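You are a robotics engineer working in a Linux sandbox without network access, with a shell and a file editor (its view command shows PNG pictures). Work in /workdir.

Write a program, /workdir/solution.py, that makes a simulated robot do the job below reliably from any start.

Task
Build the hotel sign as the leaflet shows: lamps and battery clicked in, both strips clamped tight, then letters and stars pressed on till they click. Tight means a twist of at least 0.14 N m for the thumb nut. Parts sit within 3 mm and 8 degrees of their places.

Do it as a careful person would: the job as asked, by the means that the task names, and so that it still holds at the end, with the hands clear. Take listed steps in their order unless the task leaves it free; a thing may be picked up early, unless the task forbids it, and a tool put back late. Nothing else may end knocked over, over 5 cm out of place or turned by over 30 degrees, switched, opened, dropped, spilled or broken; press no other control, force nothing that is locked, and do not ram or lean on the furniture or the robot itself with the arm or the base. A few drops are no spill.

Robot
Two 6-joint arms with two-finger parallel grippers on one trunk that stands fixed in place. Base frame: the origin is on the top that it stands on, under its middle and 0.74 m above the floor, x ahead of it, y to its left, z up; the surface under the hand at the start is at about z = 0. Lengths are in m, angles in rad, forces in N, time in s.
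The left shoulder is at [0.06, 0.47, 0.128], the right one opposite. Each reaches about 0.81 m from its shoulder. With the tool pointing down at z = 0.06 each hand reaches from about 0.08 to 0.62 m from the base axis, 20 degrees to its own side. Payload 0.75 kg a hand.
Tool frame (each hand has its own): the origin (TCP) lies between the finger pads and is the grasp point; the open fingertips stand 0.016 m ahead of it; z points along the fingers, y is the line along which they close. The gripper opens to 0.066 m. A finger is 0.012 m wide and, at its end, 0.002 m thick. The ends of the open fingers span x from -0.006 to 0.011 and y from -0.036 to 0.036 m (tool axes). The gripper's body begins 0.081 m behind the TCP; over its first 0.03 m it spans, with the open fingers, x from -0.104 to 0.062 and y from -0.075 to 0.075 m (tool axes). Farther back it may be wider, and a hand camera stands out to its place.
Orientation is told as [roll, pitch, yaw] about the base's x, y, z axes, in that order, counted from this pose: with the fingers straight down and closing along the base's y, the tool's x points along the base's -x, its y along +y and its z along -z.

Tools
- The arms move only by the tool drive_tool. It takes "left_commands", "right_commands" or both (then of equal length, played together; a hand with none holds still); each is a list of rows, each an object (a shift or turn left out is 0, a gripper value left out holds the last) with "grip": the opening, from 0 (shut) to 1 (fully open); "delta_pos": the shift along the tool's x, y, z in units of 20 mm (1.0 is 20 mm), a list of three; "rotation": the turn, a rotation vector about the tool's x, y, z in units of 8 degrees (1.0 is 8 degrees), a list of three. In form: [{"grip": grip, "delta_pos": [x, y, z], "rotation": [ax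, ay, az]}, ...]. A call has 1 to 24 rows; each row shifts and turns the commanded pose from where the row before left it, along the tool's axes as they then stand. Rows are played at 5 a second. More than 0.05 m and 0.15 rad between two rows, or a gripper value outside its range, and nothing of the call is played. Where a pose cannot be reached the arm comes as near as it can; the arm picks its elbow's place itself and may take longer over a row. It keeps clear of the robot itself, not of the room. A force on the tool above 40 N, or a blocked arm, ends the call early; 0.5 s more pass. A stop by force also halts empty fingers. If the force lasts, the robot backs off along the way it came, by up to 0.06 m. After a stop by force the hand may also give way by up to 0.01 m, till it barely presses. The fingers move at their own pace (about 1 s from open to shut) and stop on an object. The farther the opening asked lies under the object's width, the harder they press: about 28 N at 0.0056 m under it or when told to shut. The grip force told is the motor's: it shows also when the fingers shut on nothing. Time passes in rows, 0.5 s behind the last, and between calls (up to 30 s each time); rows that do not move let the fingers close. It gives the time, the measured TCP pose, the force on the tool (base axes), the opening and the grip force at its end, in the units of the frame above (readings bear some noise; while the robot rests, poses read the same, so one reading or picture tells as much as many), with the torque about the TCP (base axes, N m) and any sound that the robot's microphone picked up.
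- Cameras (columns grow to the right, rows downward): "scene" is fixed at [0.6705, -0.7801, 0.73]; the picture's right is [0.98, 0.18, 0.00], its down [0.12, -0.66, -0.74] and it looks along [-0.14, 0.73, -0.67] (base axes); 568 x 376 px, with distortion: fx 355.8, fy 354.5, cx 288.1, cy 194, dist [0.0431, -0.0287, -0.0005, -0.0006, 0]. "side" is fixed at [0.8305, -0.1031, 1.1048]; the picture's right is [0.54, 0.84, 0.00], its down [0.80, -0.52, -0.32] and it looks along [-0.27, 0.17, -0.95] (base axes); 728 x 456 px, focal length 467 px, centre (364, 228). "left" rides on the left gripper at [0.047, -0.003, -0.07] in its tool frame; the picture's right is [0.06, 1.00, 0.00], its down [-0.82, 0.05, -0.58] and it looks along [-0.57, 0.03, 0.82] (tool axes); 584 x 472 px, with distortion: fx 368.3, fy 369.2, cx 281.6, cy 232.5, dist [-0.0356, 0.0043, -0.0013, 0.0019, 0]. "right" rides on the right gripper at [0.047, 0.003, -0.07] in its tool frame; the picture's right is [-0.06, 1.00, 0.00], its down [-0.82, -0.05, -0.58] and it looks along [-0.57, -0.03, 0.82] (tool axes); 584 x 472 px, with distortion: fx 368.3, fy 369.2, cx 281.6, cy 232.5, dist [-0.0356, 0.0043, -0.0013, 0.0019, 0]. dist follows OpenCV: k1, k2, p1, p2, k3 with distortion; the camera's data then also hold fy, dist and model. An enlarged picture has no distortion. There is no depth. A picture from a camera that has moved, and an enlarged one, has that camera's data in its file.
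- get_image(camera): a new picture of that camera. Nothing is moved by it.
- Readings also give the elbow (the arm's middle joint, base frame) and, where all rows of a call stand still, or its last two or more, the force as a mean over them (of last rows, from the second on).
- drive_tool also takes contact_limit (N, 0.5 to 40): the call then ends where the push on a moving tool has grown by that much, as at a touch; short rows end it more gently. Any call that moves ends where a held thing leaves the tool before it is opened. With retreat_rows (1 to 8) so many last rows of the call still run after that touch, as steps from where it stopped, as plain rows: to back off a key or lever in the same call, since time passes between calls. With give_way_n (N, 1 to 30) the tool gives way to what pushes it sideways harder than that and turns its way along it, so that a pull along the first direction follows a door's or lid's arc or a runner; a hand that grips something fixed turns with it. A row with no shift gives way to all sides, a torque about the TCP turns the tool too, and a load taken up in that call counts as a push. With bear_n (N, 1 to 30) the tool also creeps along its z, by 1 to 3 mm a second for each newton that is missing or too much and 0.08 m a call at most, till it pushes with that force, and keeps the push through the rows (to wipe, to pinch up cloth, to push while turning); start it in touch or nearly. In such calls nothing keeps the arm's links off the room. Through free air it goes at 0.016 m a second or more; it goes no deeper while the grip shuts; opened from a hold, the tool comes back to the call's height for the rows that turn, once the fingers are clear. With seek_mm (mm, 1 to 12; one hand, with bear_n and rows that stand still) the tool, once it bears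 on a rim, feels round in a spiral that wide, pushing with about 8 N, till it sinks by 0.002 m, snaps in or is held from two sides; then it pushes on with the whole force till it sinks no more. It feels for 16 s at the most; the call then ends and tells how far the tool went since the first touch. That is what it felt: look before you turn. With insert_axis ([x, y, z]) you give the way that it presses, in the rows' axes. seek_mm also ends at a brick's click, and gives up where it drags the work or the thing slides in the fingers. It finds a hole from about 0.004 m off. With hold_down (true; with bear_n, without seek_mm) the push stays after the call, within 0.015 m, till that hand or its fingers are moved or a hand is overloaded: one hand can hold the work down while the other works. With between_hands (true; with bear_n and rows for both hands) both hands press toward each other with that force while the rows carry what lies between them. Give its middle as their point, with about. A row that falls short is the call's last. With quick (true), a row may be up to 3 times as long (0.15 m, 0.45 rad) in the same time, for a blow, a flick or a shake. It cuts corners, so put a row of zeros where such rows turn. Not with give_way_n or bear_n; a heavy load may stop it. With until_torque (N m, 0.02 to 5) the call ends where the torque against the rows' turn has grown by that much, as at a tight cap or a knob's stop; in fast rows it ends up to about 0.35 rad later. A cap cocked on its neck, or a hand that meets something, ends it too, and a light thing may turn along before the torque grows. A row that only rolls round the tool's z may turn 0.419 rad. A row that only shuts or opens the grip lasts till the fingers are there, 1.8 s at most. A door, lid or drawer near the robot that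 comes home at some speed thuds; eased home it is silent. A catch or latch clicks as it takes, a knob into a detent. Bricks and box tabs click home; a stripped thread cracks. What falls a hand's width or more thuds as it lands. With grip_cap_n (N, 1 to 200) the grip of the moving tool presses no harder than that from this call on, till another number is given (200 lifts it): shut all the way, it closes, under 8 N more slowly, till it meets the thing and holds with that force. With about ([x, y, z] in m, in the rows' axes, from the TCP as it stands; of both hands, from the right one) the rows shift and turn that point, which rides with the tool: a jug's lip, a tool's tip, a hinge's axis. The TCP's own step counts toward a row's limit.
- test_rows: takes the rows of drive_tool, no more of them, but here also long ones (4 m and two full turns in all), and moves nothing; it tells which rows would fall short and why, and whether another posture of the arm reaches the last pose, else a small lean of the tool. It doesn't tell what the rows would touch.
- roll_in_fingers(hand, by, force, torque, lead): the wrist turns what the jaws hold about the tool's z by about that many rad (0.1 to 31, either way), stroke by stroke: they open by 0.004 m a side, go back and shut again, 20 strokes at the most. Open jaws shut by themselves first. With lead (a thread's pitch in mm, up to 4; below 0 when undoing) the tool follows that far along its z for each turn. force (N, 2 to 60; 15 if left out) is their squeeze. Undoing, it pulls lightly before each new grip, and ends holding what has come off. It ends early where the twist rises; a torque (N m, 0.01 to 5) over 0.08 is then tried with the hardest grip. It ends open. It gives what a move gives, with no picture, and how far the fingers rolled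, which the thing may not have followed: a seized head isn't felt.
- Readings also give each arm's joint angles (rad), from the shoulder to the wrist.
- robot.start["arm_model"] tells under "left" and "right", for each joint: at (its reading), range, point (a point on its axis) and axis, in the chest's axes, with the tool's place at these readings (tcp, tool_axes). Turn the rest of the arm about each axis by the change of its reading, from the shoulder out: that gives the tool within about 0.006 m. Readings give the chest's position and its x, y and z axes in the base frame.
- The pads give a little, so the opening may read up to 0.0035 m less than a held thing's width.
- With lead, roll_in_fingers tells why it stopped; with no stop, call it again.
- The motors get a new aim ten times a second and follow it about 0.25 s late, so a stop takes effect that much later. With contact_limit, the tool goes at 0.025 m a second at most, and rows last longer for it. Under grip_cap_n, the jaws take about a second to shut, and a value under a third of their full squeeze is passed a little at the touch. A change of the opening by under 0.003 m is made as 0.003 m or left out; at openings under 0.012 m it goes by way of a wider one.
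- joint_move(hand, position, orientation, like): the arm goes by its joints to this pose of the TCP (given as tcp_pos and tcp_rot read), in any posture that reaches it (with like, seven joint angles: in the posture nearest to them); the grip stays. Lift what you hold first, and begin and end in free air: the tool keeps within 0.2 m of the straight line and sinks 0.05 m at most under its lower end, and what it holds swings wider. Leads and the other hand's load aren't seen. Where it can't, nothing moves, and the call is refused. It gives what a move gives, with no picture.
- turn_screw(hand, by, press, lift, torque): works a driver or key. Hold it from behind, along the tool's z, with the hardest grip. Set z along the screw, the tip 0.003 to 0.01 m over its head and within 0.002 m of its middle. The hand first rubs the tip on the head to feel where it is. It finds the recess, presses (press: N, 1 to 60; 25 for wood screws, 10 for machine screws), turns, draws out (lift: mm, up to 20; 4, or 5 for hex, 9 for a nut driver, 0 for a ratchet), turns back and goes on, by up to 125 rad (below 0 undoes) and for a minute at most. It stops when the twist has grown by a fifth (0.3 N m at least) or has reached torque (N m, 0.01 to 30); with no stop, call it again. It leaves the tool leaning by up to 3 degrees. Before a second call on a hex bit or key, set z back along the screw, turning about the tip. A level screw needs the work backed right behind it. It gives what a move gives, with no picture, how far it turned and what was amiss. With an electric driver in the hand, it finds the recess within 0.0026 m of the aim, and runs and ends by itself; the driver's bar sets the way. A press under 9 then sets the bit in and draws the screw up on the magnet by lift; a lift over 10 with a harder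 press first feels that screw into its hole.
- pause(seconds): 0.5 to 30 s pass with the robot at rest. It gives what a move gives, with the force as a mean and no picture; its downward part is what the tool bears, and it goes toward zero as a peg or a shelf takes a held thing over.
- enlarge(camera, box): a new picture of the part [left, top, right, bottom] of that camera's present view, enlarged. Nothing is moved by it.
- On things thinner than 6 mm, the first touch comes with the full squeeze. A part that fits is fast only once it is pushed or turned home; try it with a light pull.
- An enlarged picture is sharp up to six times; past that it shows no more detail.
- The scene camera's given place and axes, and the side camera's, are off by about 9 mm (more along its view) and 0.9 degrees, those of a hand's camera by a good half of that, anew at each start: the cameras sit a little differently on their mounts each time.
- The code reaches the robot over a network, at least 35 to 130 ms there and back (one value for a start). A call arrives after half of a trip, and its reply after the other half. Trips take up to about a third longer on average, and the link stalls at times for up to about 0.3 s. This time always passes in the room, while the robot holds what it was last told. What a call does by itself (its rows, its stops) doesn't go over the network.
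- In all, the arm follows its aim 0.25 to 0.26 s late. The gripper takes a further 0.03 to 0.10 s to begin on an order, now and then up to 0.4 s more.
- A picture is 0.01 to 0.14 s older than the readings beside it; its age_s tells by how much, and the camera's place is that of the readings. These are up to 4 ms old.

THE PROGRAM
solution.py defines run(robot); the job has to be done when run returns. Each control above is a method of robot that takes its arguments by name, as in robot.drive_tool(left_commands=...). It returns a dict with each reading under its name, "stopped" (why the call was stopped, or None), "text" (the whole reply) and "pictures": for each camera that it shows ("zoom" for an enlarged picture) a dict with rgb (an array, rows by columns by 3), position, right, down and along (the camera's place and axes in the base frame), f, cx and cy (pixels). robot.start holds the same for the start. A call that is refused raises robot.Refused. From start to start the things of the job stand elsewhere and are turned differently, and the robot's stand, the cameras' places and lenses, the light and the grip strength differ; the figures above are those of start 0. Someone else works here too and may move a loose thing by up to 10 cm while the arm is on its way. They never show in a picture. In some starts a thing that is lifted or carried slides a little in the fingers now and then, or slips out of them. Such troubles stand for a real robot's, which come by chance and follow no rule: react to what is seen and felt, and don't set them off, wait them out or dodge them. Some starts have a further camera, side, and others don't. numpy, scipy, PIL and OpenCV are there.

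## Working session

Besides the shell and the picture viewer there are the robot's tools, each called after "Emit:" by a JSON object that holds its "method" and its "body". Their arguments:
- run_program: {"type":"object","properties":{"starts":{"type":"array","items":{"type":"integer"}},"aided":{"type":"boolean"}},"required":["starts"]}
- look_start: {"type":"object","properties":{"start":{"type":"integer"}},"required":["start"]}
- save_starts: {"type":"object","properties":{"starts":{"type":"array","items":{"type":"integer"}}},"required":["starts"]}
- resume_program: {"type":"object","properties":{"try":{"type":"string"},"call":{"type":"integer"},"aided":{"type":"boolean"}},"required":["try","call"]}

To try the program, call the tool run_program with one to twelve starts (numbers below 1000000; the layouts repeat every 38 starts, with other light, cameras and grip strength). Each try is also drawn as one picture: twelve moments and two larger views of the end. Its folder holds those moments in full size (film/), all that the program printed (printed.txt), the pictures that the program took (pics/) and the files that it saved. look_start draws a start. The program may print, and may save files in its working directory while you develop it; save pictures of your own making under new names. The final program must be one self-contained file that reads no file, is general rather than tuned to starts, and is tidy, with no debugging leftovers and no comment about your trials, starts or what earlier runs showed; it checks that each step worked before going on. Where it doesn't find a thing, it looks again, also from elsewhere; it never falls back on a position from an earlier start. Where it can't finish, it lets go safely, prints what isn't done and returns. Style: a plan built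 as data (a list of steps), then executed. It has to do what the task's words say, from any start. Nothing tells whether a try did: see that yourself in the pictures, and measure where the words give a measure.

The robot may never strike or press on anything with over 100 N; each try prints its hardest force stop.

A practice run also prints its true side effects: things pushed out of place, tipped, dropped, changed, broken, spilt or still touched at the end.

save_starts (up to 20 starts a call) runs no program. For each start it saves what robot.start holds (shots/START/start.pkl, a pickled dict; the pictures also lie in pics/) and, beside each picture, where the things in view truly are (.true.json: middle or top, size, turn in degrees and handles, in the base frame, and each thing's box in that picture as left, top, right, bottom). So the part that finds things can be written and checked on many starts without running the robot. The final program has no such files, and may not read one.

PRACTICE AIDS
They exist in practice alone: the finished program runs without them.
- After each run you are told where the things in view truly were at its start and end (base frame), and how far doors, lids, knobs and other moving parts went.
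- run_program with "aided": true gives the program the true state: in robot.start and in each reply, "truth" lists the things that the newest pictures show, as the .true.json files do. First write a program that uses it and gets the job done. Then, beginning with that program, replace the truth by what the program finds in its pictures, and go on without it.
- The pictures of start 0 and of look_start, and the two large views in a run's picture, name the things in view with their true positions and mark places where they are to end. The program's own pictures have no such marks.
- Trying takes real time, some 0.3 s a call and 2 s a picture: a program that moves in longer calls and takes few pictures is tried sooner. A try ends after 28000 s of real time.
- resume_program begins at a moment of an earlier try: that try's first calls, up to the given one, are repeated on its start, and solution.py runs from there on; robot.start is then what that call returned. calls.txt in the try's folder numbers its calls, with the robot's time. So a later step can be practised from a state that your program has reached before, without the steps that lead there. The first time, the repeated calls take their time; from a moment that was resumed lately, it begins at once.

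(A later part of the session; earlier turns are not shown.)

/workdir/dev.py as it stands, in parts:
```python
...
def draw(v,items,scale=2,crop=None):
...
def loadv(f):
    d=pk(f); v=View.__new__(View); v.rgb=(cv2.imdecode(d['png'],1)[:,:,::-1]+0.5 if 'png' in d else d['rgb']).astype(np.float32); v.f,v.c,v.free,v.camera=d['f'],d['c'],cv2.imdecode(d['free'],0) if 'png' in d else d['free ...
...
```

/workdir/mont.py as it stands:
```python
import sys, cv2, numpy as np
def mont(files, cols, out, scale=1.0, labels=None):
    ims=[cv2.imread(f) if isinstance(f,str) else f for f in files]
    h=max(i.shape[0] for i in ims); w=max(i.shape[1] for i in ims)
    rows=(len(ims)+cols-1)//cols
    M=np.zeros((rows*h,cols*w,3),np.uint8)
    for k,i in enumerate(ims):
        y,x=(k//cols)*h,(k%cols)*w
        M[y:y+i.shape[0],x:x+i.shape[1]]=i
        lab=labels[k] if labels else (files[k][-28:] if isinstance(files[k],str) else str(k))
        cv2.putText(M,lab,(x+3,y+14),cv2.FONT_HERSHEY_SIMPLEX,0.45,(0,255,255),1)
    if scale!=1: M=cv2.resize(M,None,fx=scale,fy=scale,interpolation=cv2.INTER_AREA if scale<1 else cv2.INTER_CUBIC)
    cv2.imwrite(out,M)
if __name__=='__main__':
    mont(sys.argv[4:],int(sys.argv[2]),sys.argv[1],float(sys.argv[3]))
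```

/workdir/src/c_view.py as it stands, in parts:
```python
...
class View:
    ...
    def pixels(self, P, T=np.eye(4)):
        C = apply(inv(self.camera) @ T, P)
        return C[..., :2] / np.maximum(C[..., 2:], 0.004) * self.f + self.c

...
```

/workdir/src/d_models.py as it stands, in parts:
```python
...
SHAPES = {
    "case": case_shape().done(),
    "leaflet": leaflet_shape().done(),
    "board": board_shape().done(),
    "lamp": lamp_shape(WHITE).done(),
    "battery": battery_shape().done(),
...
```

```bash
cd /workdir; grep -n "v559" -A12 runs/028_start8/log.txt | cut -c1-150; grep -n "v581" -A12 runs/028_start8/log.txt | cut -c1-150; sed -n '/def settle/,$p' src/f_world.py; python3 mont.py tmp/o.png 3 1 runs/028_start8/v58[123]_*.jpg runs/028_start8/v59[678]_*.jpg
```

```text
1793:  thing 0.85 [300.9 416.8   4.4 101.9   0.9] change [ 0.1 -1.   4.4  0.3 -0.9  2. ] v559
1794-     l glide #1754 t 2237.9 tip [303.3 415.8  38.5] dq [  84  109   57   59 -158  -53] lag [ 7  5  0  5 -3 -4] F [ 0.  -1.2  4.2] Mz 0.11 w 65.3 
1795-  thing 0.90 [301.  416.6   3.7 101.8   0.1] change [-0.3 -0.1 -0.6 -0.3  1.  -0.1] v560
1796-     l grip #1756 t 2239.2 tip [303.2 416.4  37.6] dq [ 3  1  2  0 -4  0] lag [ 4  4 -2  5  1 -4] F [-0.3 -0.9  3.8] Mz 0.08 w 46.5 0.0  
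1797-     l glide #1757 t 2240.3 tip [304.  415.1  10.1] dq [   2   79   33   42 -105  -84] lag [ 7  1  7  9 -9  0] F [ 0.3 -2.2  4. ] Mz 0.12 w 46.5 
1798-     l inch #1758 t 2241.3 tip [303.4 417.2   9.8] dq [2 2 2 4 4 0] lag [ -2 -22   5   9   5  -6] F [ 5.5 -4.3 -2.4] Mz 0.02 w 46.5 0.1  
1799-     l grip #1759 t 2242.6 tip [303.2 417.9   9.7] dq [ 0  0  2  3  0 -7] lag [ -2 -22   3   6   5   1] F [ 5.3 -3.1 -1.2] Mz -0.04 w 31.4 26.8  
1800-     l glide #1760 t 2243.8 tip [296.2 403.1  76.5] dq [ -63 -182  -96 -103  246  116] lag [ -3 -26 -19  -4  12   9] F [ 0.1  0.7 -6. ] Mz -0.07 
1801-  load 0.94 K [-2.2 -2.4 22.8] v561
1802-  onward 3.9 ([300, 418, 0, 100, 0], 'REST', 'lean', 29, 'elbow 2.26') tip [-0.1 -3.3  9.3] firm [inf]
1803-     l jump #1762 t 2245.1 tip [293.  400.8  82.1] dq [-23   0 -16  -3  44  66] lag [ -2 -17 -15  -4   4   3] F [-1.   2.7 -5.2] Mz -0.11 w 31.0 
1804-     l glide #1763 t 2246.4 tip [303.3 416.9  22.7] dq [  80  138  103   90 -250  -84] lag [  2  10   2   7  -3 -11] F [ 0.9 -2.   4.9] Mz 0.11 w
1805-     l glide #1764 t 2247.8 tip [303.6 417.5   9.9] dq [  2  45   9  21 -38 -38] lag [  1  11   6   9 -10 -12] F [-3.5 -1.4 12.3] Mz 0.1 w 31.0 2
1918:  thing 0.72 [300.3 366.5   2.1  -1.1   1.4] change [ 0.4 -0.1  2.1  1.  -1.  -1. ] v581
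1919-     l glide #1871 t 2375.0 tip [296.9 368.8  36.8] dq [  48   55  121   84 -176  -63] lag [ 3  2  3  7 -8 -3] F [ 0.8 -2.3  4.5] Mz 0.08 w 65.7 
1920-  thing 0.89 [299.7 366.2   3.8  -0.7   0. ] change [-0.5 -0.2  1.7 -1.   1.   0.4] v582
1921-     l grip #1873 t 2376.2 tip [296.8 369.1  35.6] dq [ 0  2  3  2 -5  0] lag [ 3  0  0  5 -3 -3] F [ 0.9 -2.3  3.2] Mz 0.08 w 46.9 0.1  
1922-     l glide #1874 t 2377.3 tip [295.8 369.3  10. ] dq [ 13  63  23   4 -86 -31] lag [ 5  4 -3  3 -2 -2] F [-0.1 -2.4  3.4] Mz 0.13 w 46.9 0.0  
1923-     l inch #1875 t 2378.4 tip [297.6 368.8  10. ] dq [  0   0   0   8  -5 -16] lag [  0 -12  -3   2  -2   5] F [ 0.9 -0.6 -1.5] Mz 0.03 w 46.9 0
1924-     l grip #1876 t 2379.4 tip [298.4 368.6  10.1] dq [ 0  0  0  4 -2  0] lag [  0 -12  -3  -2   0   5] F [ 1.9 -2.1 -0.1] Mz 0.14 w 30.7 27.1  
1925-     l glide #1877 t 2380.7 tip [292.  351.3  72.5] dq [ -53 -133 -105  -77  225   96] lag [ -5 -33 -13  -1  11   7] F [-0.2  1.2 -6.1] Mz -0.08 
1926-  load 0.95 K [-2.1  2.6 23.3] v583
1927-  onward 4.4 ([300, 368, 0, 40, 0], 'REST', 'lean', 32, 'elbow 1.87') tip [-2.5  1.6  9.7] firm [inf]
1928-     l jump #1879 t 2382.2 tip [306.1 345.9  85.8] dq [ 213  177 -300 -255  264 -412] lag [  5   0 -16  -6   9  -5] F [-5.9  4.3 -1.9] Mz -0.1 w 
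1929-     l glide #1880 t 2383.5 tip [297.4 367.7  22.1] dq [  39   76  150   16 -218  -31] lag [ -1   6   0   2  -2 -10] F [ 1.4 -2.1  4.1] Mz 0.07 w
1930-     l glide #1881 t 2385.0 tip [297.  366.9  10.3] dq [ -4  28   9   3 -35 -23] lag [-1 11  1  2 -6  2] F [ 1.9 -2.3 12.5] Mz 0.12 w 29.4 26.7  
    def settle(self, view, kind, T, cov):
        """Fit a loose thing that is near T as one that lies level, or else tilted or on its side."""
        shape = SHAPES[kind]
        if kind == "leaflet":
            return view.track(shape, T, cov + spread(2, 1))
        pivot, eye = flat(0, 0, -shape.top), view.camera[:3, 3]
        ray = apply(T, UP * shape.top / 2) + UP * shape.top / 2 - eye
        rest = level(T)
        for _ in range(2):
            z = self.floor(kind, rest)
            rest = flat(*(eye + ray * (z + shape.top - eye[2]) / ray[2])[:2], z, yaw_of(T))
        fit = view.track(shape, rest, cov + carry(LEVEL, pivot), 2)
        tilted = tilt_of(T) > 5 * DEG
        if kind in FURNITURE or not 0.25 * (not tilted) <= fit.support < (0.75 if kind in RAILED[:2] else 0.9):
            return fit
        others, tilting = [], spread((2, 2, 3), (*np.minimum(0.6 / shape.high[::-1], 12), 4))
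        if tilt_of(T) > TOPPLED:
            others.append(view.track(shape, T, carry(cov + LEVEL, inv(level(T)) @ T), 3))
        else:
            if tilted or fit.support < 0.7 or self.uneven(kind, fit.pose):
                others += [view.track(shape, S, cov + carry(tilting, pivot), 3) for S in [fit.pose] + [T] * tilted]
            for k in (-1, 1) * (kind in ("lamp", "battery")):
                roll = frame(rx(k * TURN / 4), (0, k * shape.top / 2, shape.high[1]))
                others.append(view.track(shape, level(fit.pose, z) @ roll, carry(cov + LEVEL + spread(2, 0), roll), 3))
        others = [f for f in others if f.evidence > 1.15 * fit.evidence and tilt_of(f.pose) > 5 * DEG and f.pose[2, 3] > -5 * MM]
        return max(others, key=lambda f: f.support + 0.04 * f.pose[:3, 2] @ T[:3, 2], default=fit)

    def uneven(self, kind, T):
        """Whether there is an edge or another thing here that a thing could be propped on."""
        size = norm(SHAPES[kind].high)
        others = (t for t in self.things if t.kind not in FURNITURE)
        beside = any(0.012 < norm(t.pose[:2, 3] - T[:2, 3]) < size + min(norm(t.shape.high), 0.03) for t in others)
        return beside or np.ptp(self.ground().height(apply(T, SHAPES[kind].point * 1.4))) > 2 * MM

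    def guesses(self, view, kind, shape=None, fallen=False):
        """Places in a picture where a thing of this kind may be, each with a score."""
        shape = shape or SHAPES[kind]
        if kind == "leaflet":
            plans = (Plan(view, leaning(x, 0, a * DEG), (-0.6, 0.6, -0.15, 0.4), 4 * MM)
                     for x, a in zip(*every((0.26, 0.29, 0.32, 0.35, 0.38), (-14, 0, 14))))
            found = [g for plan in plans for g in plan.search(shape, 0, np.arange(-9, 10, 3) * DEG, 1, 100)]
            return [(s, leaning(*(T[:3, 3] - T[:3, 1] * (T[2, 3] - 3 * MM) / T[2, 1])[:2], yaw_of(T) - TURN / 4))
                    for s, T in sorted(found, key=lambda g: -g[0])[:3]]
        radius, span = norm(shape.high - shape.low) / 2, TURN / (1 if fallen else SYMMETRY.get(kind, 1))
        cell, points = (1.5 * MM, 50) if radius < 0.1 else (4 * MM, 110)
        yaws = np.linspace(0, span, math.ceil(span * radius / (2.5 * cell)), endpoint=False)
        if fallen:
            return [g for z in (13 * MM, 36 * MM) for lie in lies_of(kind)
                    for g in view.plan(z, AREA, cell).search(shape, lie[2, 2] * shape.top / 2, yaws, 2, points, lie)]
        z, height = {"case": (14 * MM, 14 * MM), "board": (6 * MM, 6 * MM)}.get(kind, (19 * MM, shape.top))
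        return view.plan(z, AREA, cell).search(shape, height, yaws, 8, points)

    def find(self, views, wanted, doubt=spread(0, 0), anywhere=False):
        """Look in these pictures for so many more things of each kind, and note them. What may lie
        anywhere may have fallen, also onto the case."""
        guesses, kinds = [], [kind for kind in wanted if wanted[kind] > 0]
        for view in views:
            view.seeming = self.lookalikes(view, kinds) if anywhere else []
            guesses += [(score, kind, fallen, view, T) for kind in kinds for fallen in range(1 + anywhere)
                        for score, T in self.guesses(view, kind, fallen=fallen)
                        if score > 0.3 and not self.taken(view, kind, T, anywhere)]
            view.plans.clear()
        fits, tried = [], Counter()
        for score, kind, fallen, view, T in sorted(guesses, key=lambda g: -g[0]):
            if tried[kind, fallen] < 4 + 3 * wanted[kind]:
                tried[kind, fallen] += 1
                fit = self.settle(view, kind, T, doubt + fallen * spread(4, 2))
                for x, yaw in () if fallen and fit.support < 0.55 else LOOKALIKES.get(kind, ()):
                    other = self.settle(view, kind, fit.pose @ flat(x, 0, 0, yaw), doubt)
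                    fit = other if other.support > fit.support and other.evidence > 0.7 * fit.evidence else fit
                whole = fit.share > 0.3 if kind in FURNITURE else fit.share > 0.6 and not self.sunk(kind, fit.pose)
                if fit.support > 0.6 and whole:
                    fits.append((fit.support * min(fit.share, 1) ** 0.35 * fit.evidence ** 0.15, kind, view, fit))
        wanted, found = dict(wanted), []
        for _, kind, view, fit in sorted(fits, key=lambda f: -f[0]):
            if wanted[kind] > 0 and not self.taken(view, kind, fit.pose, anywhere):
                wanted[kind] -= 1
                found.append(Thing(kind, fit.pose))
                self.things.append(found[-1])
                found[-1].fit = fit
        return found

    def verify(self, views, thing):
        """Correct the pose of a loose thing from a picture, or forget the thing if it doesn't show there."""
        for view in views:
            fit = self.settle(view, thing.kind, thing.pose, spread((4, 4, 2.5), (0.5, 0.5, 2)))
            if fit.support > 0.55 and fit.share > 0.2:
                thing.pose = fit.pose
                return True
        self.things.remove(thing)
        return False

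    def doubtful(self, view):
        """The loose things that a picture should show but doesn't."""
        shown = [t for t in self.things if t.kind not in ("case", "leaflet") and view.looks_down_on(t.middle)
                 and view.usable(view.pixels(t.shape.point, t.pose)).mean() > (0.4 if t.kind == "board" else 0.8)]
        return [t for t in shown if self.settle(view, t.kind, t.pose, spread(2, 2)).support < 0.55]

    def sunk(self, kind, T):
        """Whether a thing at T would be inside the table or the case."""
        P = apply(T, SHAPES[kind].point)
        return T[2, 3] < -8 * MM or np.median(self.ground().height(P) - P[:, 2]) > 4 * MM

    def lookalikes(self, view, kinds):
        """What seem to be loose things of these kinds on the case: those that are built in, and bare prints."""
        case = self.of("case")[0]
        things = [Thing(kind, case.pose @ seat) for kind, seat in self.built if kind in kinds]
        prints = [(kind, seat @ flat(x * MM, 0, STRIP * MM)) for base, seat in self.built
                  for kind, x in BORNE.get(base, ()) if kind in kinds]
        seen = prints and view.track(case.shape, case.pose, spread((3, 3, 1), (0.5, 0.5, 1)))
        for kind, place in prints:
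            fit = view.fit(PRINTS[kind], seen.pose @ place, spread((0.8, 0.8, 0.3), (0.2, 0.2, 0.5)), (3, 2))
            if seen.support < 0.5 or fit.share < 0.7 or fit.support > 0.72:
                things.append(Thing(kind, case.pose @ above(place, -SHAPES[kind].top)))
        return things

    def taken(self, view, kind, T, anywhere):
        """Whether something known already shows where this thing would be, or the room behind the table."""
        uv = tuple(view.pixels(UP * SHAPES[kind].top, T))
        if kind in ("case", "leaflet"):
            return False
        if kind == "board":
            return any(norm(t.pose[:3, 3] - T[:3, 3]) < 0.25 for t in self.things if t.kind in ("board", "case"))
        others = [t for t in self.things if t.kind != "board" and not (anywhere and t.kind == "case")]
        others += [t for t in view.seeming if t.kind == kind]
        return not view.looks_down_on(T[:3, 3]) or any(cv2.pointPolygonTest(t.hull(view), uv, True) > -4 for t in others)
```

View /workdir/tmp/o.png

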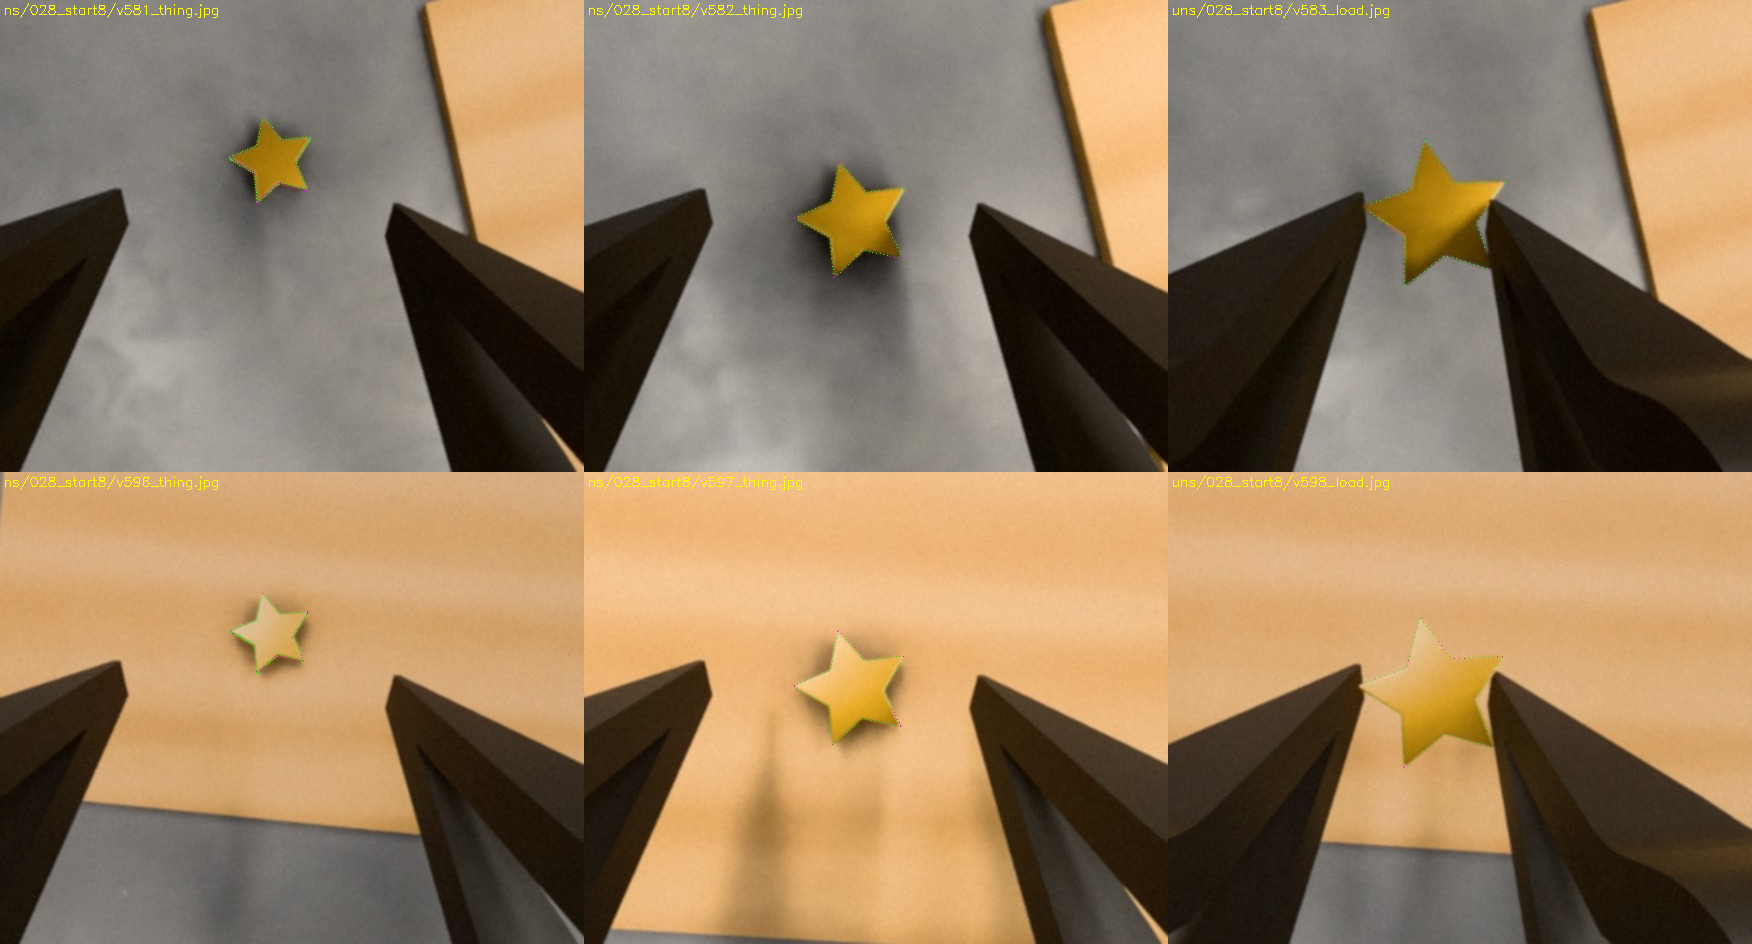

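```bash
cd /workdir; sed -n 905,935p runs/028_start6/log.txt | cut -c1-150 | grep -v "^     . \(jump\|glide\)"; echo ....; sed -n 690,740p runs/028_start9/log.txt | cut -c1-170 | sed 's/ dq \[[^]]*\] lag \[[^]]*\]//' | grep -v "^     . \(jump\)"; echo ....; sed -n 462,480p runs/028_start16/log.txt | cut -c1-150| sed 's/ dq \[[^]]*\] lag \[[^]]*\]//'
```

```text
     l bear #875 t 1119.8 tip [370.9 -68.5  30.9] dq [ -4  -2  12   4 -14   7] lag [ 8 21 11 11 -3 -4] F [-3.8  2.2 15. ] Mz 0.11 w 31.5 28.4  [('hear
     l bear #876 t 1121.6 tip [371.3 -68.5  31.1] dq [ 0  0 -1  2  0  0] lag [  0 -12   0  -2   0   0] F [-1.5  2.   4.1] Mz 0.12 w 31.5 28.2  
     l grip #877 t 1122.6 tip [366.6 -69.4  31.6] dq [-5 -1  0 -6  9 -2] lag [  5 -11   0   4  -9   2] F [-2.6  2.5  4.3] Mz -0.03 w 47.3 0.1  
  KEPT star [-60.  35.  27. -72.   0.] v302
STEP 23 press on the star call 878 t 1123.7 cpu 139 MB 264
  route star [568 378   5  19   0] ('left', 'lean', 8, 'open', 47, 'tip', [-3, 0, 5], 'elbow 1.10')
     l grip #880 t 1127.1 tip [565.4 382.1  75.2] dq [ 0 -4  5  0  0  0] lag [  4 -46   1   1   0   4] F [13.4 -1.9 -0.5] Mz 0.03 w 65.9 0.1  
  thing 0.75 [573.4 381.3   0.8  19.1   1. ] change [ 5.7  1.2 -4.1 -0.4 -1.   0.2] v303
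  thing 0.79 [573.  381.3   4.4  19.6   2.3] change [-0.3  0.1  3.7 -1.5  1.4  0.5] v304
     l grip #884 t 1129.6 tip [569.8 380.5  30. ] dq [-2  0  5  0 -9  0] lag [-2 -9  1  1 -2  0] F [3.  0.2 3.5] Mz -0.06 w 47.0 0.1  
     l grip #886 t 1131.8 tip [570.9 381.4  10. ] dq [ 2  1  0 -5 -3  5] lag [ 0 -4  0  1  1 -2] F [-0.7 -0.   5.6] Mz 0.0 w 21.2 28.3  
!!! TROUBLE in see_load the star can't be made out in the fingers v305
  onward 1.5 ([300, 318, 0, 0, 0], 'REST', 'lean', 8, 'elbow 2.15') tip [-2.7  0.7  5.9] firm [0.]
     l grip #892 t 1138.8 tip [298.2 318.2   5.6] dq [0 1 0 0 0 4] lag [-2  2  1 -3  0  6] F [1.  0.3 3.7] Mz 0.02 w 37.2 0.1  
     r grip #896 t 1145.1 tip [388.8 -77.1 132.2] dq [ 0  4 -5 -2  0 -7] lag [  3  -6 -10   1  -3   3] F [ -8.5 -11.3  -3.3] Mz 0.01 w 65.9 0.0  
   case 0.75 [412.3  -9.4   0.1  87.    0.2] err [-2.4 -0.5  0.3  5.1  0.6  1.4] v306
     l grip #900 t 1149.9 tip [259.2 384.1 160.2] dq [-7 -2  4  4 -2  2] lag [  1 -23   2  -2  -3  -1] F [ 6.3 -2.7  2.7] Mz 0.01 w 65.9 0.1  
....
     l grip #675 t 973.5 tip [446.1 -48.2  30.3] F [ 5.  -5.6  2.2] Mz 0.01 w 55.0 0.1  
     l glide #676 t 974.7 tip [444.1 -40.9  74.5] F [ 10.3 -12.6  -0.8] Mz 0.01 w 55.0 0.0  
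  KEPT O [-46. -35.  27.   0.   0.] v228
STEP 19 press on the T call 676 t 974.7 cpu 111 MB 253
  route T [ 606  360    5 -171    0] ('left', 'lean', 22, 'open', 55, 'tip', [-1, 0, 6], 'elbow 1.28')
     l grip #680 t 986.2 tip [588.5 357.2  77.2] F [ 5.  -2.1 -2.9] Mz -0.01 w 65.9 0.2  
  thing 0.99 [ 605.3  367.8    8.6 -169.8    0.6] change [-0.4 -7.7  3.9 -0.6 -0.6  1.4] v229
  route T [ 605  368    9 -170    1] ('left', 'lean', 22, 'open', 55, 'tip', [-1, 0, 6], 'elbow 1.27')
  thing 0.95 [ 605.2  367.     8.3 -169.9    0.4] change [ 0.2  0.8 -0.3  0.8  0.  -0.2] v230
     l glide #684 t 988.8 tip [605.5 366.2  42.7] F [-7.   1.8  0.3] Mz 0.04 w 65.9 0.1  
  thing 0.87 [ 604.6  366.4    8.2 -169.9    2.7] change [ 0.7  0.5 -0.1  2.1 -1.2 -0. ] v231
     l grip #686 t 990.1 tip [606.9 365.8  42.6] F [-9.8  2.4  0.2] Mz 0.0 w 55.0 0.1  
     l glide #687 t 991.1 tip [606.5 365.6  15.5] F [ 1.4 -1.8  4. ] Mz 0.01 w 55.0 0.0  
     l inch #688 t 992.2 tip [604.2 367.6  13.8] F [ 0.2  0.6 -1.2] Mz -0.08 w 55.0 0.0  
     l inch #689 t 993.2 tip [605.6 366.4  14.7] F [-0.8  0.9 -0.1] Mz 0.0 w 55.0 0.0  
     l grip #690 t 995.2 tip [607.1 366.6  15.4] F [-0.2  0.2  0. ] Mz -0.03 w 39.4 33.3  
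     l glide #691 t 996.6 tip [595.8 367.3  75.6] F [11.5 -2.5 -2.1] Mz -0.05 w 39.4 32.7  
  load 0.85 K [ 1.8 -0.5 20.8] v232
  onward 0.5 ([439, -4, 27, 100, 0], 'SEAT', 'lean', 20, 'elbow 0.84') tip [-0.2  0.3  5.7] firm [0.]
  sight 0.72 rel [17.4 -1.4 83.5 -1.3  0.7 -0.4] K [ 1.7 -0.5 20.7] case 0.77 [404.7  -9.6  -0.  100.2   0.4] v233
     l glide #697 t 1009.1 tip [439.6  -2.1  56.3] F [-10.   11.4  -1.2] Mz -0.08 w 39.4 32.4  
  sight 0.70 rel [ 3.   2.2 18.1  7.6 -3.3 -0.4] K [-2.1  2.1 25.3] case 0.76 [405.2  -9.5  -0.  100.3   0.3] v234
     l glide #699 t 1010.8 tip [441.5  -3.4  48.8] F [ 11.1 -11.6  -1.2] Mz 0.02 w 39.4 32.6  
  sight 0.70 rel [ 1.7 -1.1  9.8  0.1 -0.4  0.2] K [-2.1  2.1 25.4] case 0.77 [405.1  -9.9   0.1 100.2   0.4] v235
     l inch #701 t 1012.4 tip [439.1  -4.7  48. ] F [ 0.4 -0.7  0.2] Mz 0.07 w 39.4 33.1  
  sight 0.69 rel [ 1.1  1.2  9.5  0.3 -0.1 -0.4] K [-2.   2.1 25.3] case 0.78 [404.7 -10.4   0.  100.1   0.2] v236
     l inch #703 t 1014.1 tip [441.4  -4.2  48.3] F [-0.1  1.3 -1.3] Mz -0.04 w 39.4 32.6  
  sight 0.69 rel [ 0.7  0.  10.   0.2  0.  -0. ] K [-2.   2.1 25.3] case 0.77 [405.7 -10.   -0.  100.2   0.2] v237
     l inch #705 t 1015.8 tip [441.   -5.7  48.7] F [-0.1  0.4 -2.3] Mz -0.03 w 39.4 33.2  
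  sight 0.70 rel [-0.1 -0.6 10.6  0.1  0.2  0.1] K [-2.   2.1 25.2] case 0.78 [404.8 -10.6  -0.  100.1   0.1] v238
     l sink #707 t 1017.6 tip [442.6  -5.2  43.4] F [-3.3  4.8  1.4] Mz 0.07 w 39.4 32.5  
  sight 0.69 rel [-0.3 -0.9  4.9  0.1 -0.1  0.1] K [-2.   2.1 25.2] case 0.77 [405.8 -10.2   0.1 100.2   0.2] v239
     l bear #709 t 1019.9 tip [442.5  -5.1  42.4] F [ 4.7 -5.2 13.9] Mz -0.08 w 39.4 32.8  
     l bear #710 t 1021.5 tip [441.8  -5.6  42.3] F [-0.6 -0.4 15.5] Mz 0.0 w 39.4 32.9  
     l bear #711 t 1023.1 tip [442.3  -5.6  42.5] F [ 3.4 -3.4 21.2] Mz 0.05 w 39.4 33.3  
     l bear #712 t 1024.8 tip [443.1  -3.9  37.5] F [-3.   2.4 22.7] Mz 0.2 w 39.7 33.2  
     l bear #713 t 1026.3 tip [441.5  -0.3  30.2] F [ 2.8 -2.3 36.5] Mz -0.01 w 39.4 33.0 stopped in row 5 (left hand
     l bear #714 t 1027.8 tip [441.6  -1.   30.2] F [ 5.  -4.3  9.8] Mz -0.15 w 39.4 33.2  
  sight 0.71 rel [ 6.4 -0.8 -2.5  0.1 -3.3 -1.1] K [-2.3  1.8 19.6] case 0.73 [405.6 -10.1  -0.1 100.1   0.2] v240
     l grip #716 t 1029.6 tip [448.    0.3  32.6] F [ 8.  -6.6  6.6] Mz 0.01 w 55.0 0.1  
     l glide #717 t 1030.8 tip [443.2   6.3  67.4] F [ 1.5 -2.3 -3.8] Mz 0.06 w 55.4 0.1  
!!! TROUBLE in see_laid the T hasn't come down on its seat v241
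     r grip #721 t 1037.3 tip [364.2 -69.7 153.3] F [ -9.3 -12.8  -4.9] Mz 0.01 w 65.9 0.1  
   case 0.71 [402.8  -7.6   0.  100.1   0.1] err [-0.5  0.8 -1.7  2.5  1.2  0.5] v242
  shots v243
....
     r jump #439 t 471.8 tip [ 406.4 -331.7   84.4] F [ 9.9  2.8 -1.2] Mz 0.02 w 65.9
  thing 0.93 [ 393.1 -329.    11.    98.2   12.5] change [-4.   2.8  1.3 -1.8  7.9 -1.3] v151
  route bar [ 393 -329   11   98   13] ('right', 'lean', 11, 'open', 35, 'tip', [0, 1, -1], 'elbow 1.66')
     r jump #441 t 473.0 tip [ 401.5 -331.6   82.1] F [10.1  2.1  0.8] Mz 0.03 w 65.9 0.1  
  thing 0.98 [ 392.4 -329.1   12.8   97.7   11.4] change [ 0.1  0.3  1.9  0.3  4.8 -0. ] v152
     r glide #443 t 474.2 tip [ 391.2 -330.    39.3] F [1.6 0.5 3.6] Mz 0.01 w 65.9 0.1  
  thing 0.98 [ 392.5 -329.3   12.3   97.4   12.3] change [-0.2  0.  -0.5 -0.4  2.7 -0.1] v153
     r grip #445 t 475.5 tip [ 390.9 -330.6   37.3] F [0.9 0.2 3. ] Mz 0.02 w 34.9 0.0  
     r glide #446 t 476.5 tip [ 391.  -329.8   10.1] F [1.8 0.5 3.3] Mz 0.02 w 34.9 0.1  
     r grip #447 t 477.6 tip [ 390.6 -330.4    9.4] F [ 0.5 -0.3  3.3] Mz 0.02 w 18.9 33.5  
     r glide #448 t 479.0 tip [ 394.9 -328.5   75.7] F [-0.2 -1.  -5.5] Mz -0.01 w 18
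  load 0.83 K [ 2.7  0.2 12.7] v154
  onward inf False tip [-0.3  2.2 -2.1] firm [0.]
!!! TROUBLE in fetch the bar lies badly in the fingers v155
  onward 5.1 ([462, -56, 31, -81, 0], 'REST', 'lean', 22, 'elbow 1.09') tip [-0.3  2.2 -2.1] firm [0.]
     r jump #450 t 482.0 tip [449.2 -62.6 104. ] F [ 0.4 -0.1  0.5] Mz -0.05 w 
     r glide #452 t 483.6 tip [463.9 -53.8  38.6] F [1.6 1.3 3.2] Mz -0.05 w 18.9 32.7  
     r glide #453 t 484.9 tip [464.5 -54.5  26.2] F [0.9 3.4 3.1] Mz -0.08 w 18.9 32.7  
     r grip #454 t 485.9 tip [464.2 -54.3  26.1] F [0. 1. 3.] Mz -0.04 w 34.9 0.1  
```

```bash
cd /workdir; sed -n 1140,1290p runs/028_start15/log.txt | cut -c1-190 | sed 's/ dq \[[^]]*\] lag \[[^]]*\]//; s/ case 0.*\] v/ v/' | grep -v "^     . \(jump\|inch\|glide\)" | awk '/ bear /{b=b" "$9$10$11"/"; sub(/.*F /,""); f=f" "$0; n++; next} {if(n){print "     bear x"n; n=0}; print}' | cut -c1-110 | head -110
```

```text
  sight 0.76 rel [23.3  3.8 68.1 -1.6 -0.5  0.2] K [-10.5   0.1  13.9] v399
  sight 0.61 rel [ 0.2  0.8 26.3 -0.3  0.4 -0.3] K [-10.5   0.1  14.5] v400
  sight 0.58 rel [ 0.4  1.5 13.8  0.2  0.2  0. ] K [-10.5   0.1  14.5] v401
  sight 0.56 rel [-0.   0.1 13.2 -0.2  0.6  0. ] K [-10.5   0.1  14.6] v402
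  sight 0.55 rel [-0.8  0.8 13.6  0.2  0.8  0.3] K [-10.5   0.   14.6] v403
  sight 0.58 rel [ 0.9  1.2 12.4  0.1  0.4 -0.1] K [-10.5   0.   14.6] v404
  sight 0.56 rel [ 0.   1.  12.9  0.1  0.6 -0.1] K [-10.5   0.   14.6] v405
     r sink #1120 t 1339.4 tip [ 426.4 -169.6   42.6] F [-5.9 -3.3  6.3] Mz -0.11 w 39.5 32.7  
  sight 0.82 rel [-1.3 -3.8  5.7 -8.8  5.2  1.5] K [-10.6  -2.5  17. ] v406
     bear x2
  sight 0.79 rel [-1.8 -3.8  5.3 -8.8  7.1  1.7] K [-10.3  -2.7  17.5] v407
     r sink #1125 t 1344.5 tip [ 427.1 -169.8   53.9] F [ 5.9  2.2 -3.2] Mz -0.11 w 39.5 32.9  
  sight 0.79 rel [-1.7 -2.2 17.1 -7.4  7.1  1.8] K [-10.1  -2.6  17.1] v408
  sight 0.81 rel [ 1.1  1.9 29.9  0.3  0.3  0.1] K [-10.1  -2.3  16.8] v409
  sight 0.80 rel [ 0.9 -0.3 16.   0.1 -0.2 -0.4] K [-10.1  -2.3  16.8] v410
  sight 0.80 rel [ 0.1  1.1 16.1  0.8 -0.   0.1] K [-10.   -2.3  16.7] v411
  sight 0.80 rel [ 0.3  0.9 16.1  0.8 -0.   0.1] K [-10.   -2.3  16.6] v412
  sight 0.80 rel [-0.4  1.3 16.5  1.1  0.1  0.2] K [-10.   -2.3  16.6] v413
  sight 0.80 rel [ 1.1  1.6 12.4  1.8 -0.2 -0.4] K [-9.9 -2.2 16.5] v414
  sight 0.80 rel [-0.3  0.2 12.7  1.9 -0.1  0.1] K [-9.9 -2.2 16.4] v415
  sight 0.81 rel [-1.2  0.7 13.2  2.2  0.1  0.3] K [-9.9 -2.2 16.4] v416
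     r sink #1143 t 1358.1 tip [ 427.9 -170.8   43. ] F [-1.  -0.9  8.4] Mz -0.01 w 39.5 32.7  
  sight 0.82 rel [-0.4 -0.4  7.2  1.1  0.5  0. ] K [-9.8 -2.3 16.4] v417
     bear x4
  sight 0.73 rel [-1.8 -1.   6.1  1.5  1.5  0.7] K [-9.3 -2.6 16.6] v418
     r sink #1150 t 1366.8 tip [ 427.5 -169.9   49.1] F [ 1.5  2.1 -4.3] Mz -0.12 w 39.5 32.6  
  sight 0.69 rel [-1.7 -0.4 14.6  2.3  1.2  0.6] K [-9.3 -2.6 16.6] v419
  sight 0.67 rel [ 0.3  1.4 14.3  2.7  0.2 -0.1] K [-9.4 -2.7 16.5] v420
     r sink #1154 t 1370.0 tip [ 429.3 -171.2   41. ] F [-2.9 -2.5  6.6] Mz 0.06 w 39.5 33.3  
  sight 0.72 rel [ 0.1  0.6  6.2  1.8  1.1 -0. ] K [-9.3 -2.7 16.6] v421
     bear x4
  sight 0.70 rel [-1.1  0.7  6.8  2.   0.1  0.2] K [-9.4 -2.6 16.5] v422
     r sink #1161 t 1378.7 tip [ 430.  -169.2   50.1] F [ 8.   3.7 -2.6] Mz 0.02 w 39.5 33.1  
  sight 0.72 rel [-1.7  2.  15.4  3.4  0.7  0.3] K [-9.2 -2.6 16.5] v423
  sight 0.70 rel [ 0.5 -1.9 25.1 -0.5 -0.8  0.1] K [-9.4 -2.6 16.4] v424
  sight 0.73 rel [-0.7 -0.  14.2  0.   0.5  0.2] K [-9.3 -2.7 16.6] v425
  sight 0.68 rel [-1.6  1.  13.5  0.4  0.2  0. ] K [-9.3 -2.7 16.6] v426
  sight 0.68 rel [ 0.3  2.1 12.7  1.1 -0.9 -0.1] K [-9.4 -2.7 16.5] v427
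     r sink #1171 t 1386.0 tip [ 430.8 -170.8   42.2] F [-0.8 -0.4  8.7] Mz 0.1 w 39.5 32.0  
  sight 0.73 rel [-0.2  1.4  6.8  0.6  0.2  0. ] K [-9.3 -2.7 16.6] v428
     bear x4
  sight 0.70 rel [-0.8  1.6  7.3  0.9 -0.6  0.2] K [-9.4 -2.7 16.4] v429
     r sink #1178 t 1394.5 tip [ 432.1 -169.5   50.5] F [10.3  4.6 -1.8] Mz 0.15 w 39.5 33.1  
  sight 0.69 rel [-1.1  2.6 15.4  1.7 -0.7  0.1] K [-9.4 -2.6 16.3] v430
  sight 0.72 rel [ 0.5  0.6 13.8  1.1 -0.8  0.4] K [-9.4 -2.6 16.4] v431
  sight 0.71 rel [ 0.3 -0.8 13.7  0.3 -0.9 -0.2] K [-9.5 -2.6 16.5] v432
  sight 0.73 rel [-0.5 -0.4 14.1  0.7 -0.5 -0.2] K [-9.4 -2.6 16.5] v433
     r sink #1186 t 1400.7 tip [ 427.2 -170.3   40.6] F [-1.6 -2.5  6.1] Mz 0.06 w 39.5 32.9  
  sight 0.75 rel [-1.5 -1.7  6.1 -0.1 -0.   0.1] K [-9.3 -2.7 16.4] v434
     bear x4
  sight 0.72 rel [-1.5 -2.3  6.6  0.1 -0.7  0.2] K [-9.3 -2.7 16.3] v435
     r sink #1193 t 1409.0 tip [ 427.7 -170.6   49.4] F [11.4  5.  -2.3] Mz 0.09 w 39.5 33.0  
  sight 0.73 rel [-1.2 -0.6 15.6  1.3 -0.5  0.1] K [-9.3 -2.6 16.3] v436
  sight 0.73 rel [-1.3  1.9 16.1  1.9 -0.5  0.3] K [-9.3 -2.6 16.2] v437
     r sink #1197 t 1412.5 tip [ 429.  -170.2   40.5] F [-5.1 -3.5  7.2] Mz -0.08 w 39.5 33.1  
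  sight 0.74 rel [-1.   0.3  6.3  1.1 -0.4  0.1] K [-9.2 -2.6 16.1] v438
     bear x4
  sight 0.75 rel [-2.2 -0.   7.   1.1 -0.4  0.3] K [-9.2 -2.6 16.1] v439
     r sink #1204 t 1421.0 tip [ 429.5 -169.4   48.9] F [ 7.5  4.2 -2.2] Mz 0.11 w 39.5 33.1  
  sight 0.71 rel [-2.   0.9 14.5  2.  -0.9  0.5] K [-9.2 -2.6 16.1] v440
  sight 0.73 rel [ 1.1  0.6 13.6  1.8 -1.5  0.2] K [-9.2 -2.6 16.1] v441
     r sink #1208 t 1424.3 tip [ 430.1 -173.7   40.9] F [-6.4 -5.7  8.2] Mz -0.06 w 39.5 32.5  
  sight 0.69 rel [ 2.2 -0.4  7.1  0.4 -1.9 -0.3] K [-9.2 -2.6 16. ] v442
     bear x4
  sight 0.70 rel [ 2.5 -0.1  7.6  0.6 -1.6  0.2] K [-9.2 -2.6 15.9] v443
     r sink #1215 t 1432.8 tip [ 430.5 -173.4   48.5] F [ 9.6  5.7 -2.5] Mz 0.09 w 39.5 32.6  
  sight 0.75 rel [ 2.2  0.9 14.5  1.9 -1.7  0.2] K [-9.1 -2.6 15.9] v444
  sight 0.72 rel [-1.  -0.2 15.7  1.6 -1.   0.1] K [-9.2 -2.6 16. ] v445
  sight 0.74 rel [-1.8  0.8 16.2  2.1 -0.6  0.2] K [-9.2 -2.6 16. ] v446
     r sink #1221 t 1437.5 tip [ 428.6 -170.8   40.5] F [-6.5 -4.5  6. ] Mz -0.13 w 39.5 32.8  
  sight 0.75 rel [-1.2 -0.7  6.3  0.8 -0.2 -0.3] K [-9.1 -2.7 16. ] v447
     bear x4
  sight 0.73 rel [-1.4 -0.7  6.2  0.9 -0.9  0. ] K [-9.2 -2.7 16. ] v448
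     r sink #1228 t 1446.0 tip [ 429.  -170.5   48.6] F [ 5.7  3.8 -2.5] Mz 0.16 w 39.5 32.5  
  sight 0.73 rel [-1.6 -0.2 14.   1.7 -0.7  0.4] K [-9.2 -2.7 16. ] v449
  sight 0.73 rel [ 1.5  2.  13.5  2.1 -1.5 -0.1] K [-9.2 -2.7 16. ] v450
     r sink #1232 t 1449.2 tip [ 432.2 -173.2   40.9] F [-3.7 -3.3  9.1] Mz -0.01 w 39.5 32.7  
  sight 0.73 rel [ 2.   2.   7.5  1.2 -1.7 -0.4] K [-9.  -2.6 15.9] v451
     bear x2
  sight 0.74 rel [ 2.   2.   7.6  1.2 -1.5 -0.5] K [-9.  -2.6 15.8] v452
     r sink #1237 t 1454.3 tip [ 433.  -172.6   49.4] F [ 8.8  4.4 -1.7] Mz 0.08 w 39.5 33.3  
  sight 0.72 rel [ 1.6  3.3 14.9  2.5 -1.6 -0.2] K [-9.1 -2.6 15.8] v453
  sight 0.74 rel [ 0.1  0.3 14.5  2.  -1.   0.1] K [-9.1 -2.7 15.9] v454
  sight 0.71 rel [-0.2  1.6 14.9  2.3 -1.2  0.1] K [-9.1 -2.7 15.9] v455
     r sink #1243 t 1459.2 tip [ 429.9 -172.    40.7] F [-2.6 -4.   8. ] Mz 0.0 w 39.5 32.9  
  sight 0.74 rel [-0.3  0.9  6.6  1.5 -0.8 -0.2] K [-9.1 -2.7 15.9] v456
     bear x4
  sight 0.72 rel [-1.5  0.4  7.   1.4 -1.3  0.1] K [-9.2 -2.7 16. ] v457
     r sink #1250 t 1467.9 tip [ 429.4 -170.6   48.8] F [ 5.3  2.7 -3.2] Mz 0.06 w 39.5 33.2  
  sight 0.73 rel [-1.8  1.2 15.1  2.7 -1.3  0.3] K [-9.1 -2.7 16. ] v458
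!!! TROUBLE in enter the L doesn't go on v459
  onward 2.1 ([575, -395, 8, 120, 0], 'REST', 'lean', 28, 'elbow 1.04') tip [-11.5   1.9   6.6] firm [inf]
```

```bash
cd /workdir; export PYTHONPATH=$PYTHONPATH:.; cat > tmp/t31.py <<'EOF'
from dev import *
ims=[]
for a in sys.argv[1:]:
    f,kind=a.split(':')
    v,P=loadv(glob.glob('runs/'+f+'_*.pkl')[0])
    c=v.pixels(np.array([[0,0,0.007]]),P[0])[0]
    im=draw(v,[(SHAPES[kind],P[0])],2,(c[0],c[1],120)); cv2.putText(im,f,(5,15),0,0.5,(0,255,255))
    ims.append(im)
while len(ims)%4: ims.append(0*ims[0])
rows=[np.hstack(ims[i:i+4]) for i in range(0,len(ims),4)]
cv2.imwrite('tmp/o.png',np.vstack(rows))
EOF
python3 tmp/t31.py 028_start9/v232:T 028_start9/v233:T 028_start9/v234:T 028_start9/v239:T 028_start15/v399:L 028_start15/v401:L 028_start15/v406:L 028_start15/v428:L
```

```text
(no output)
```

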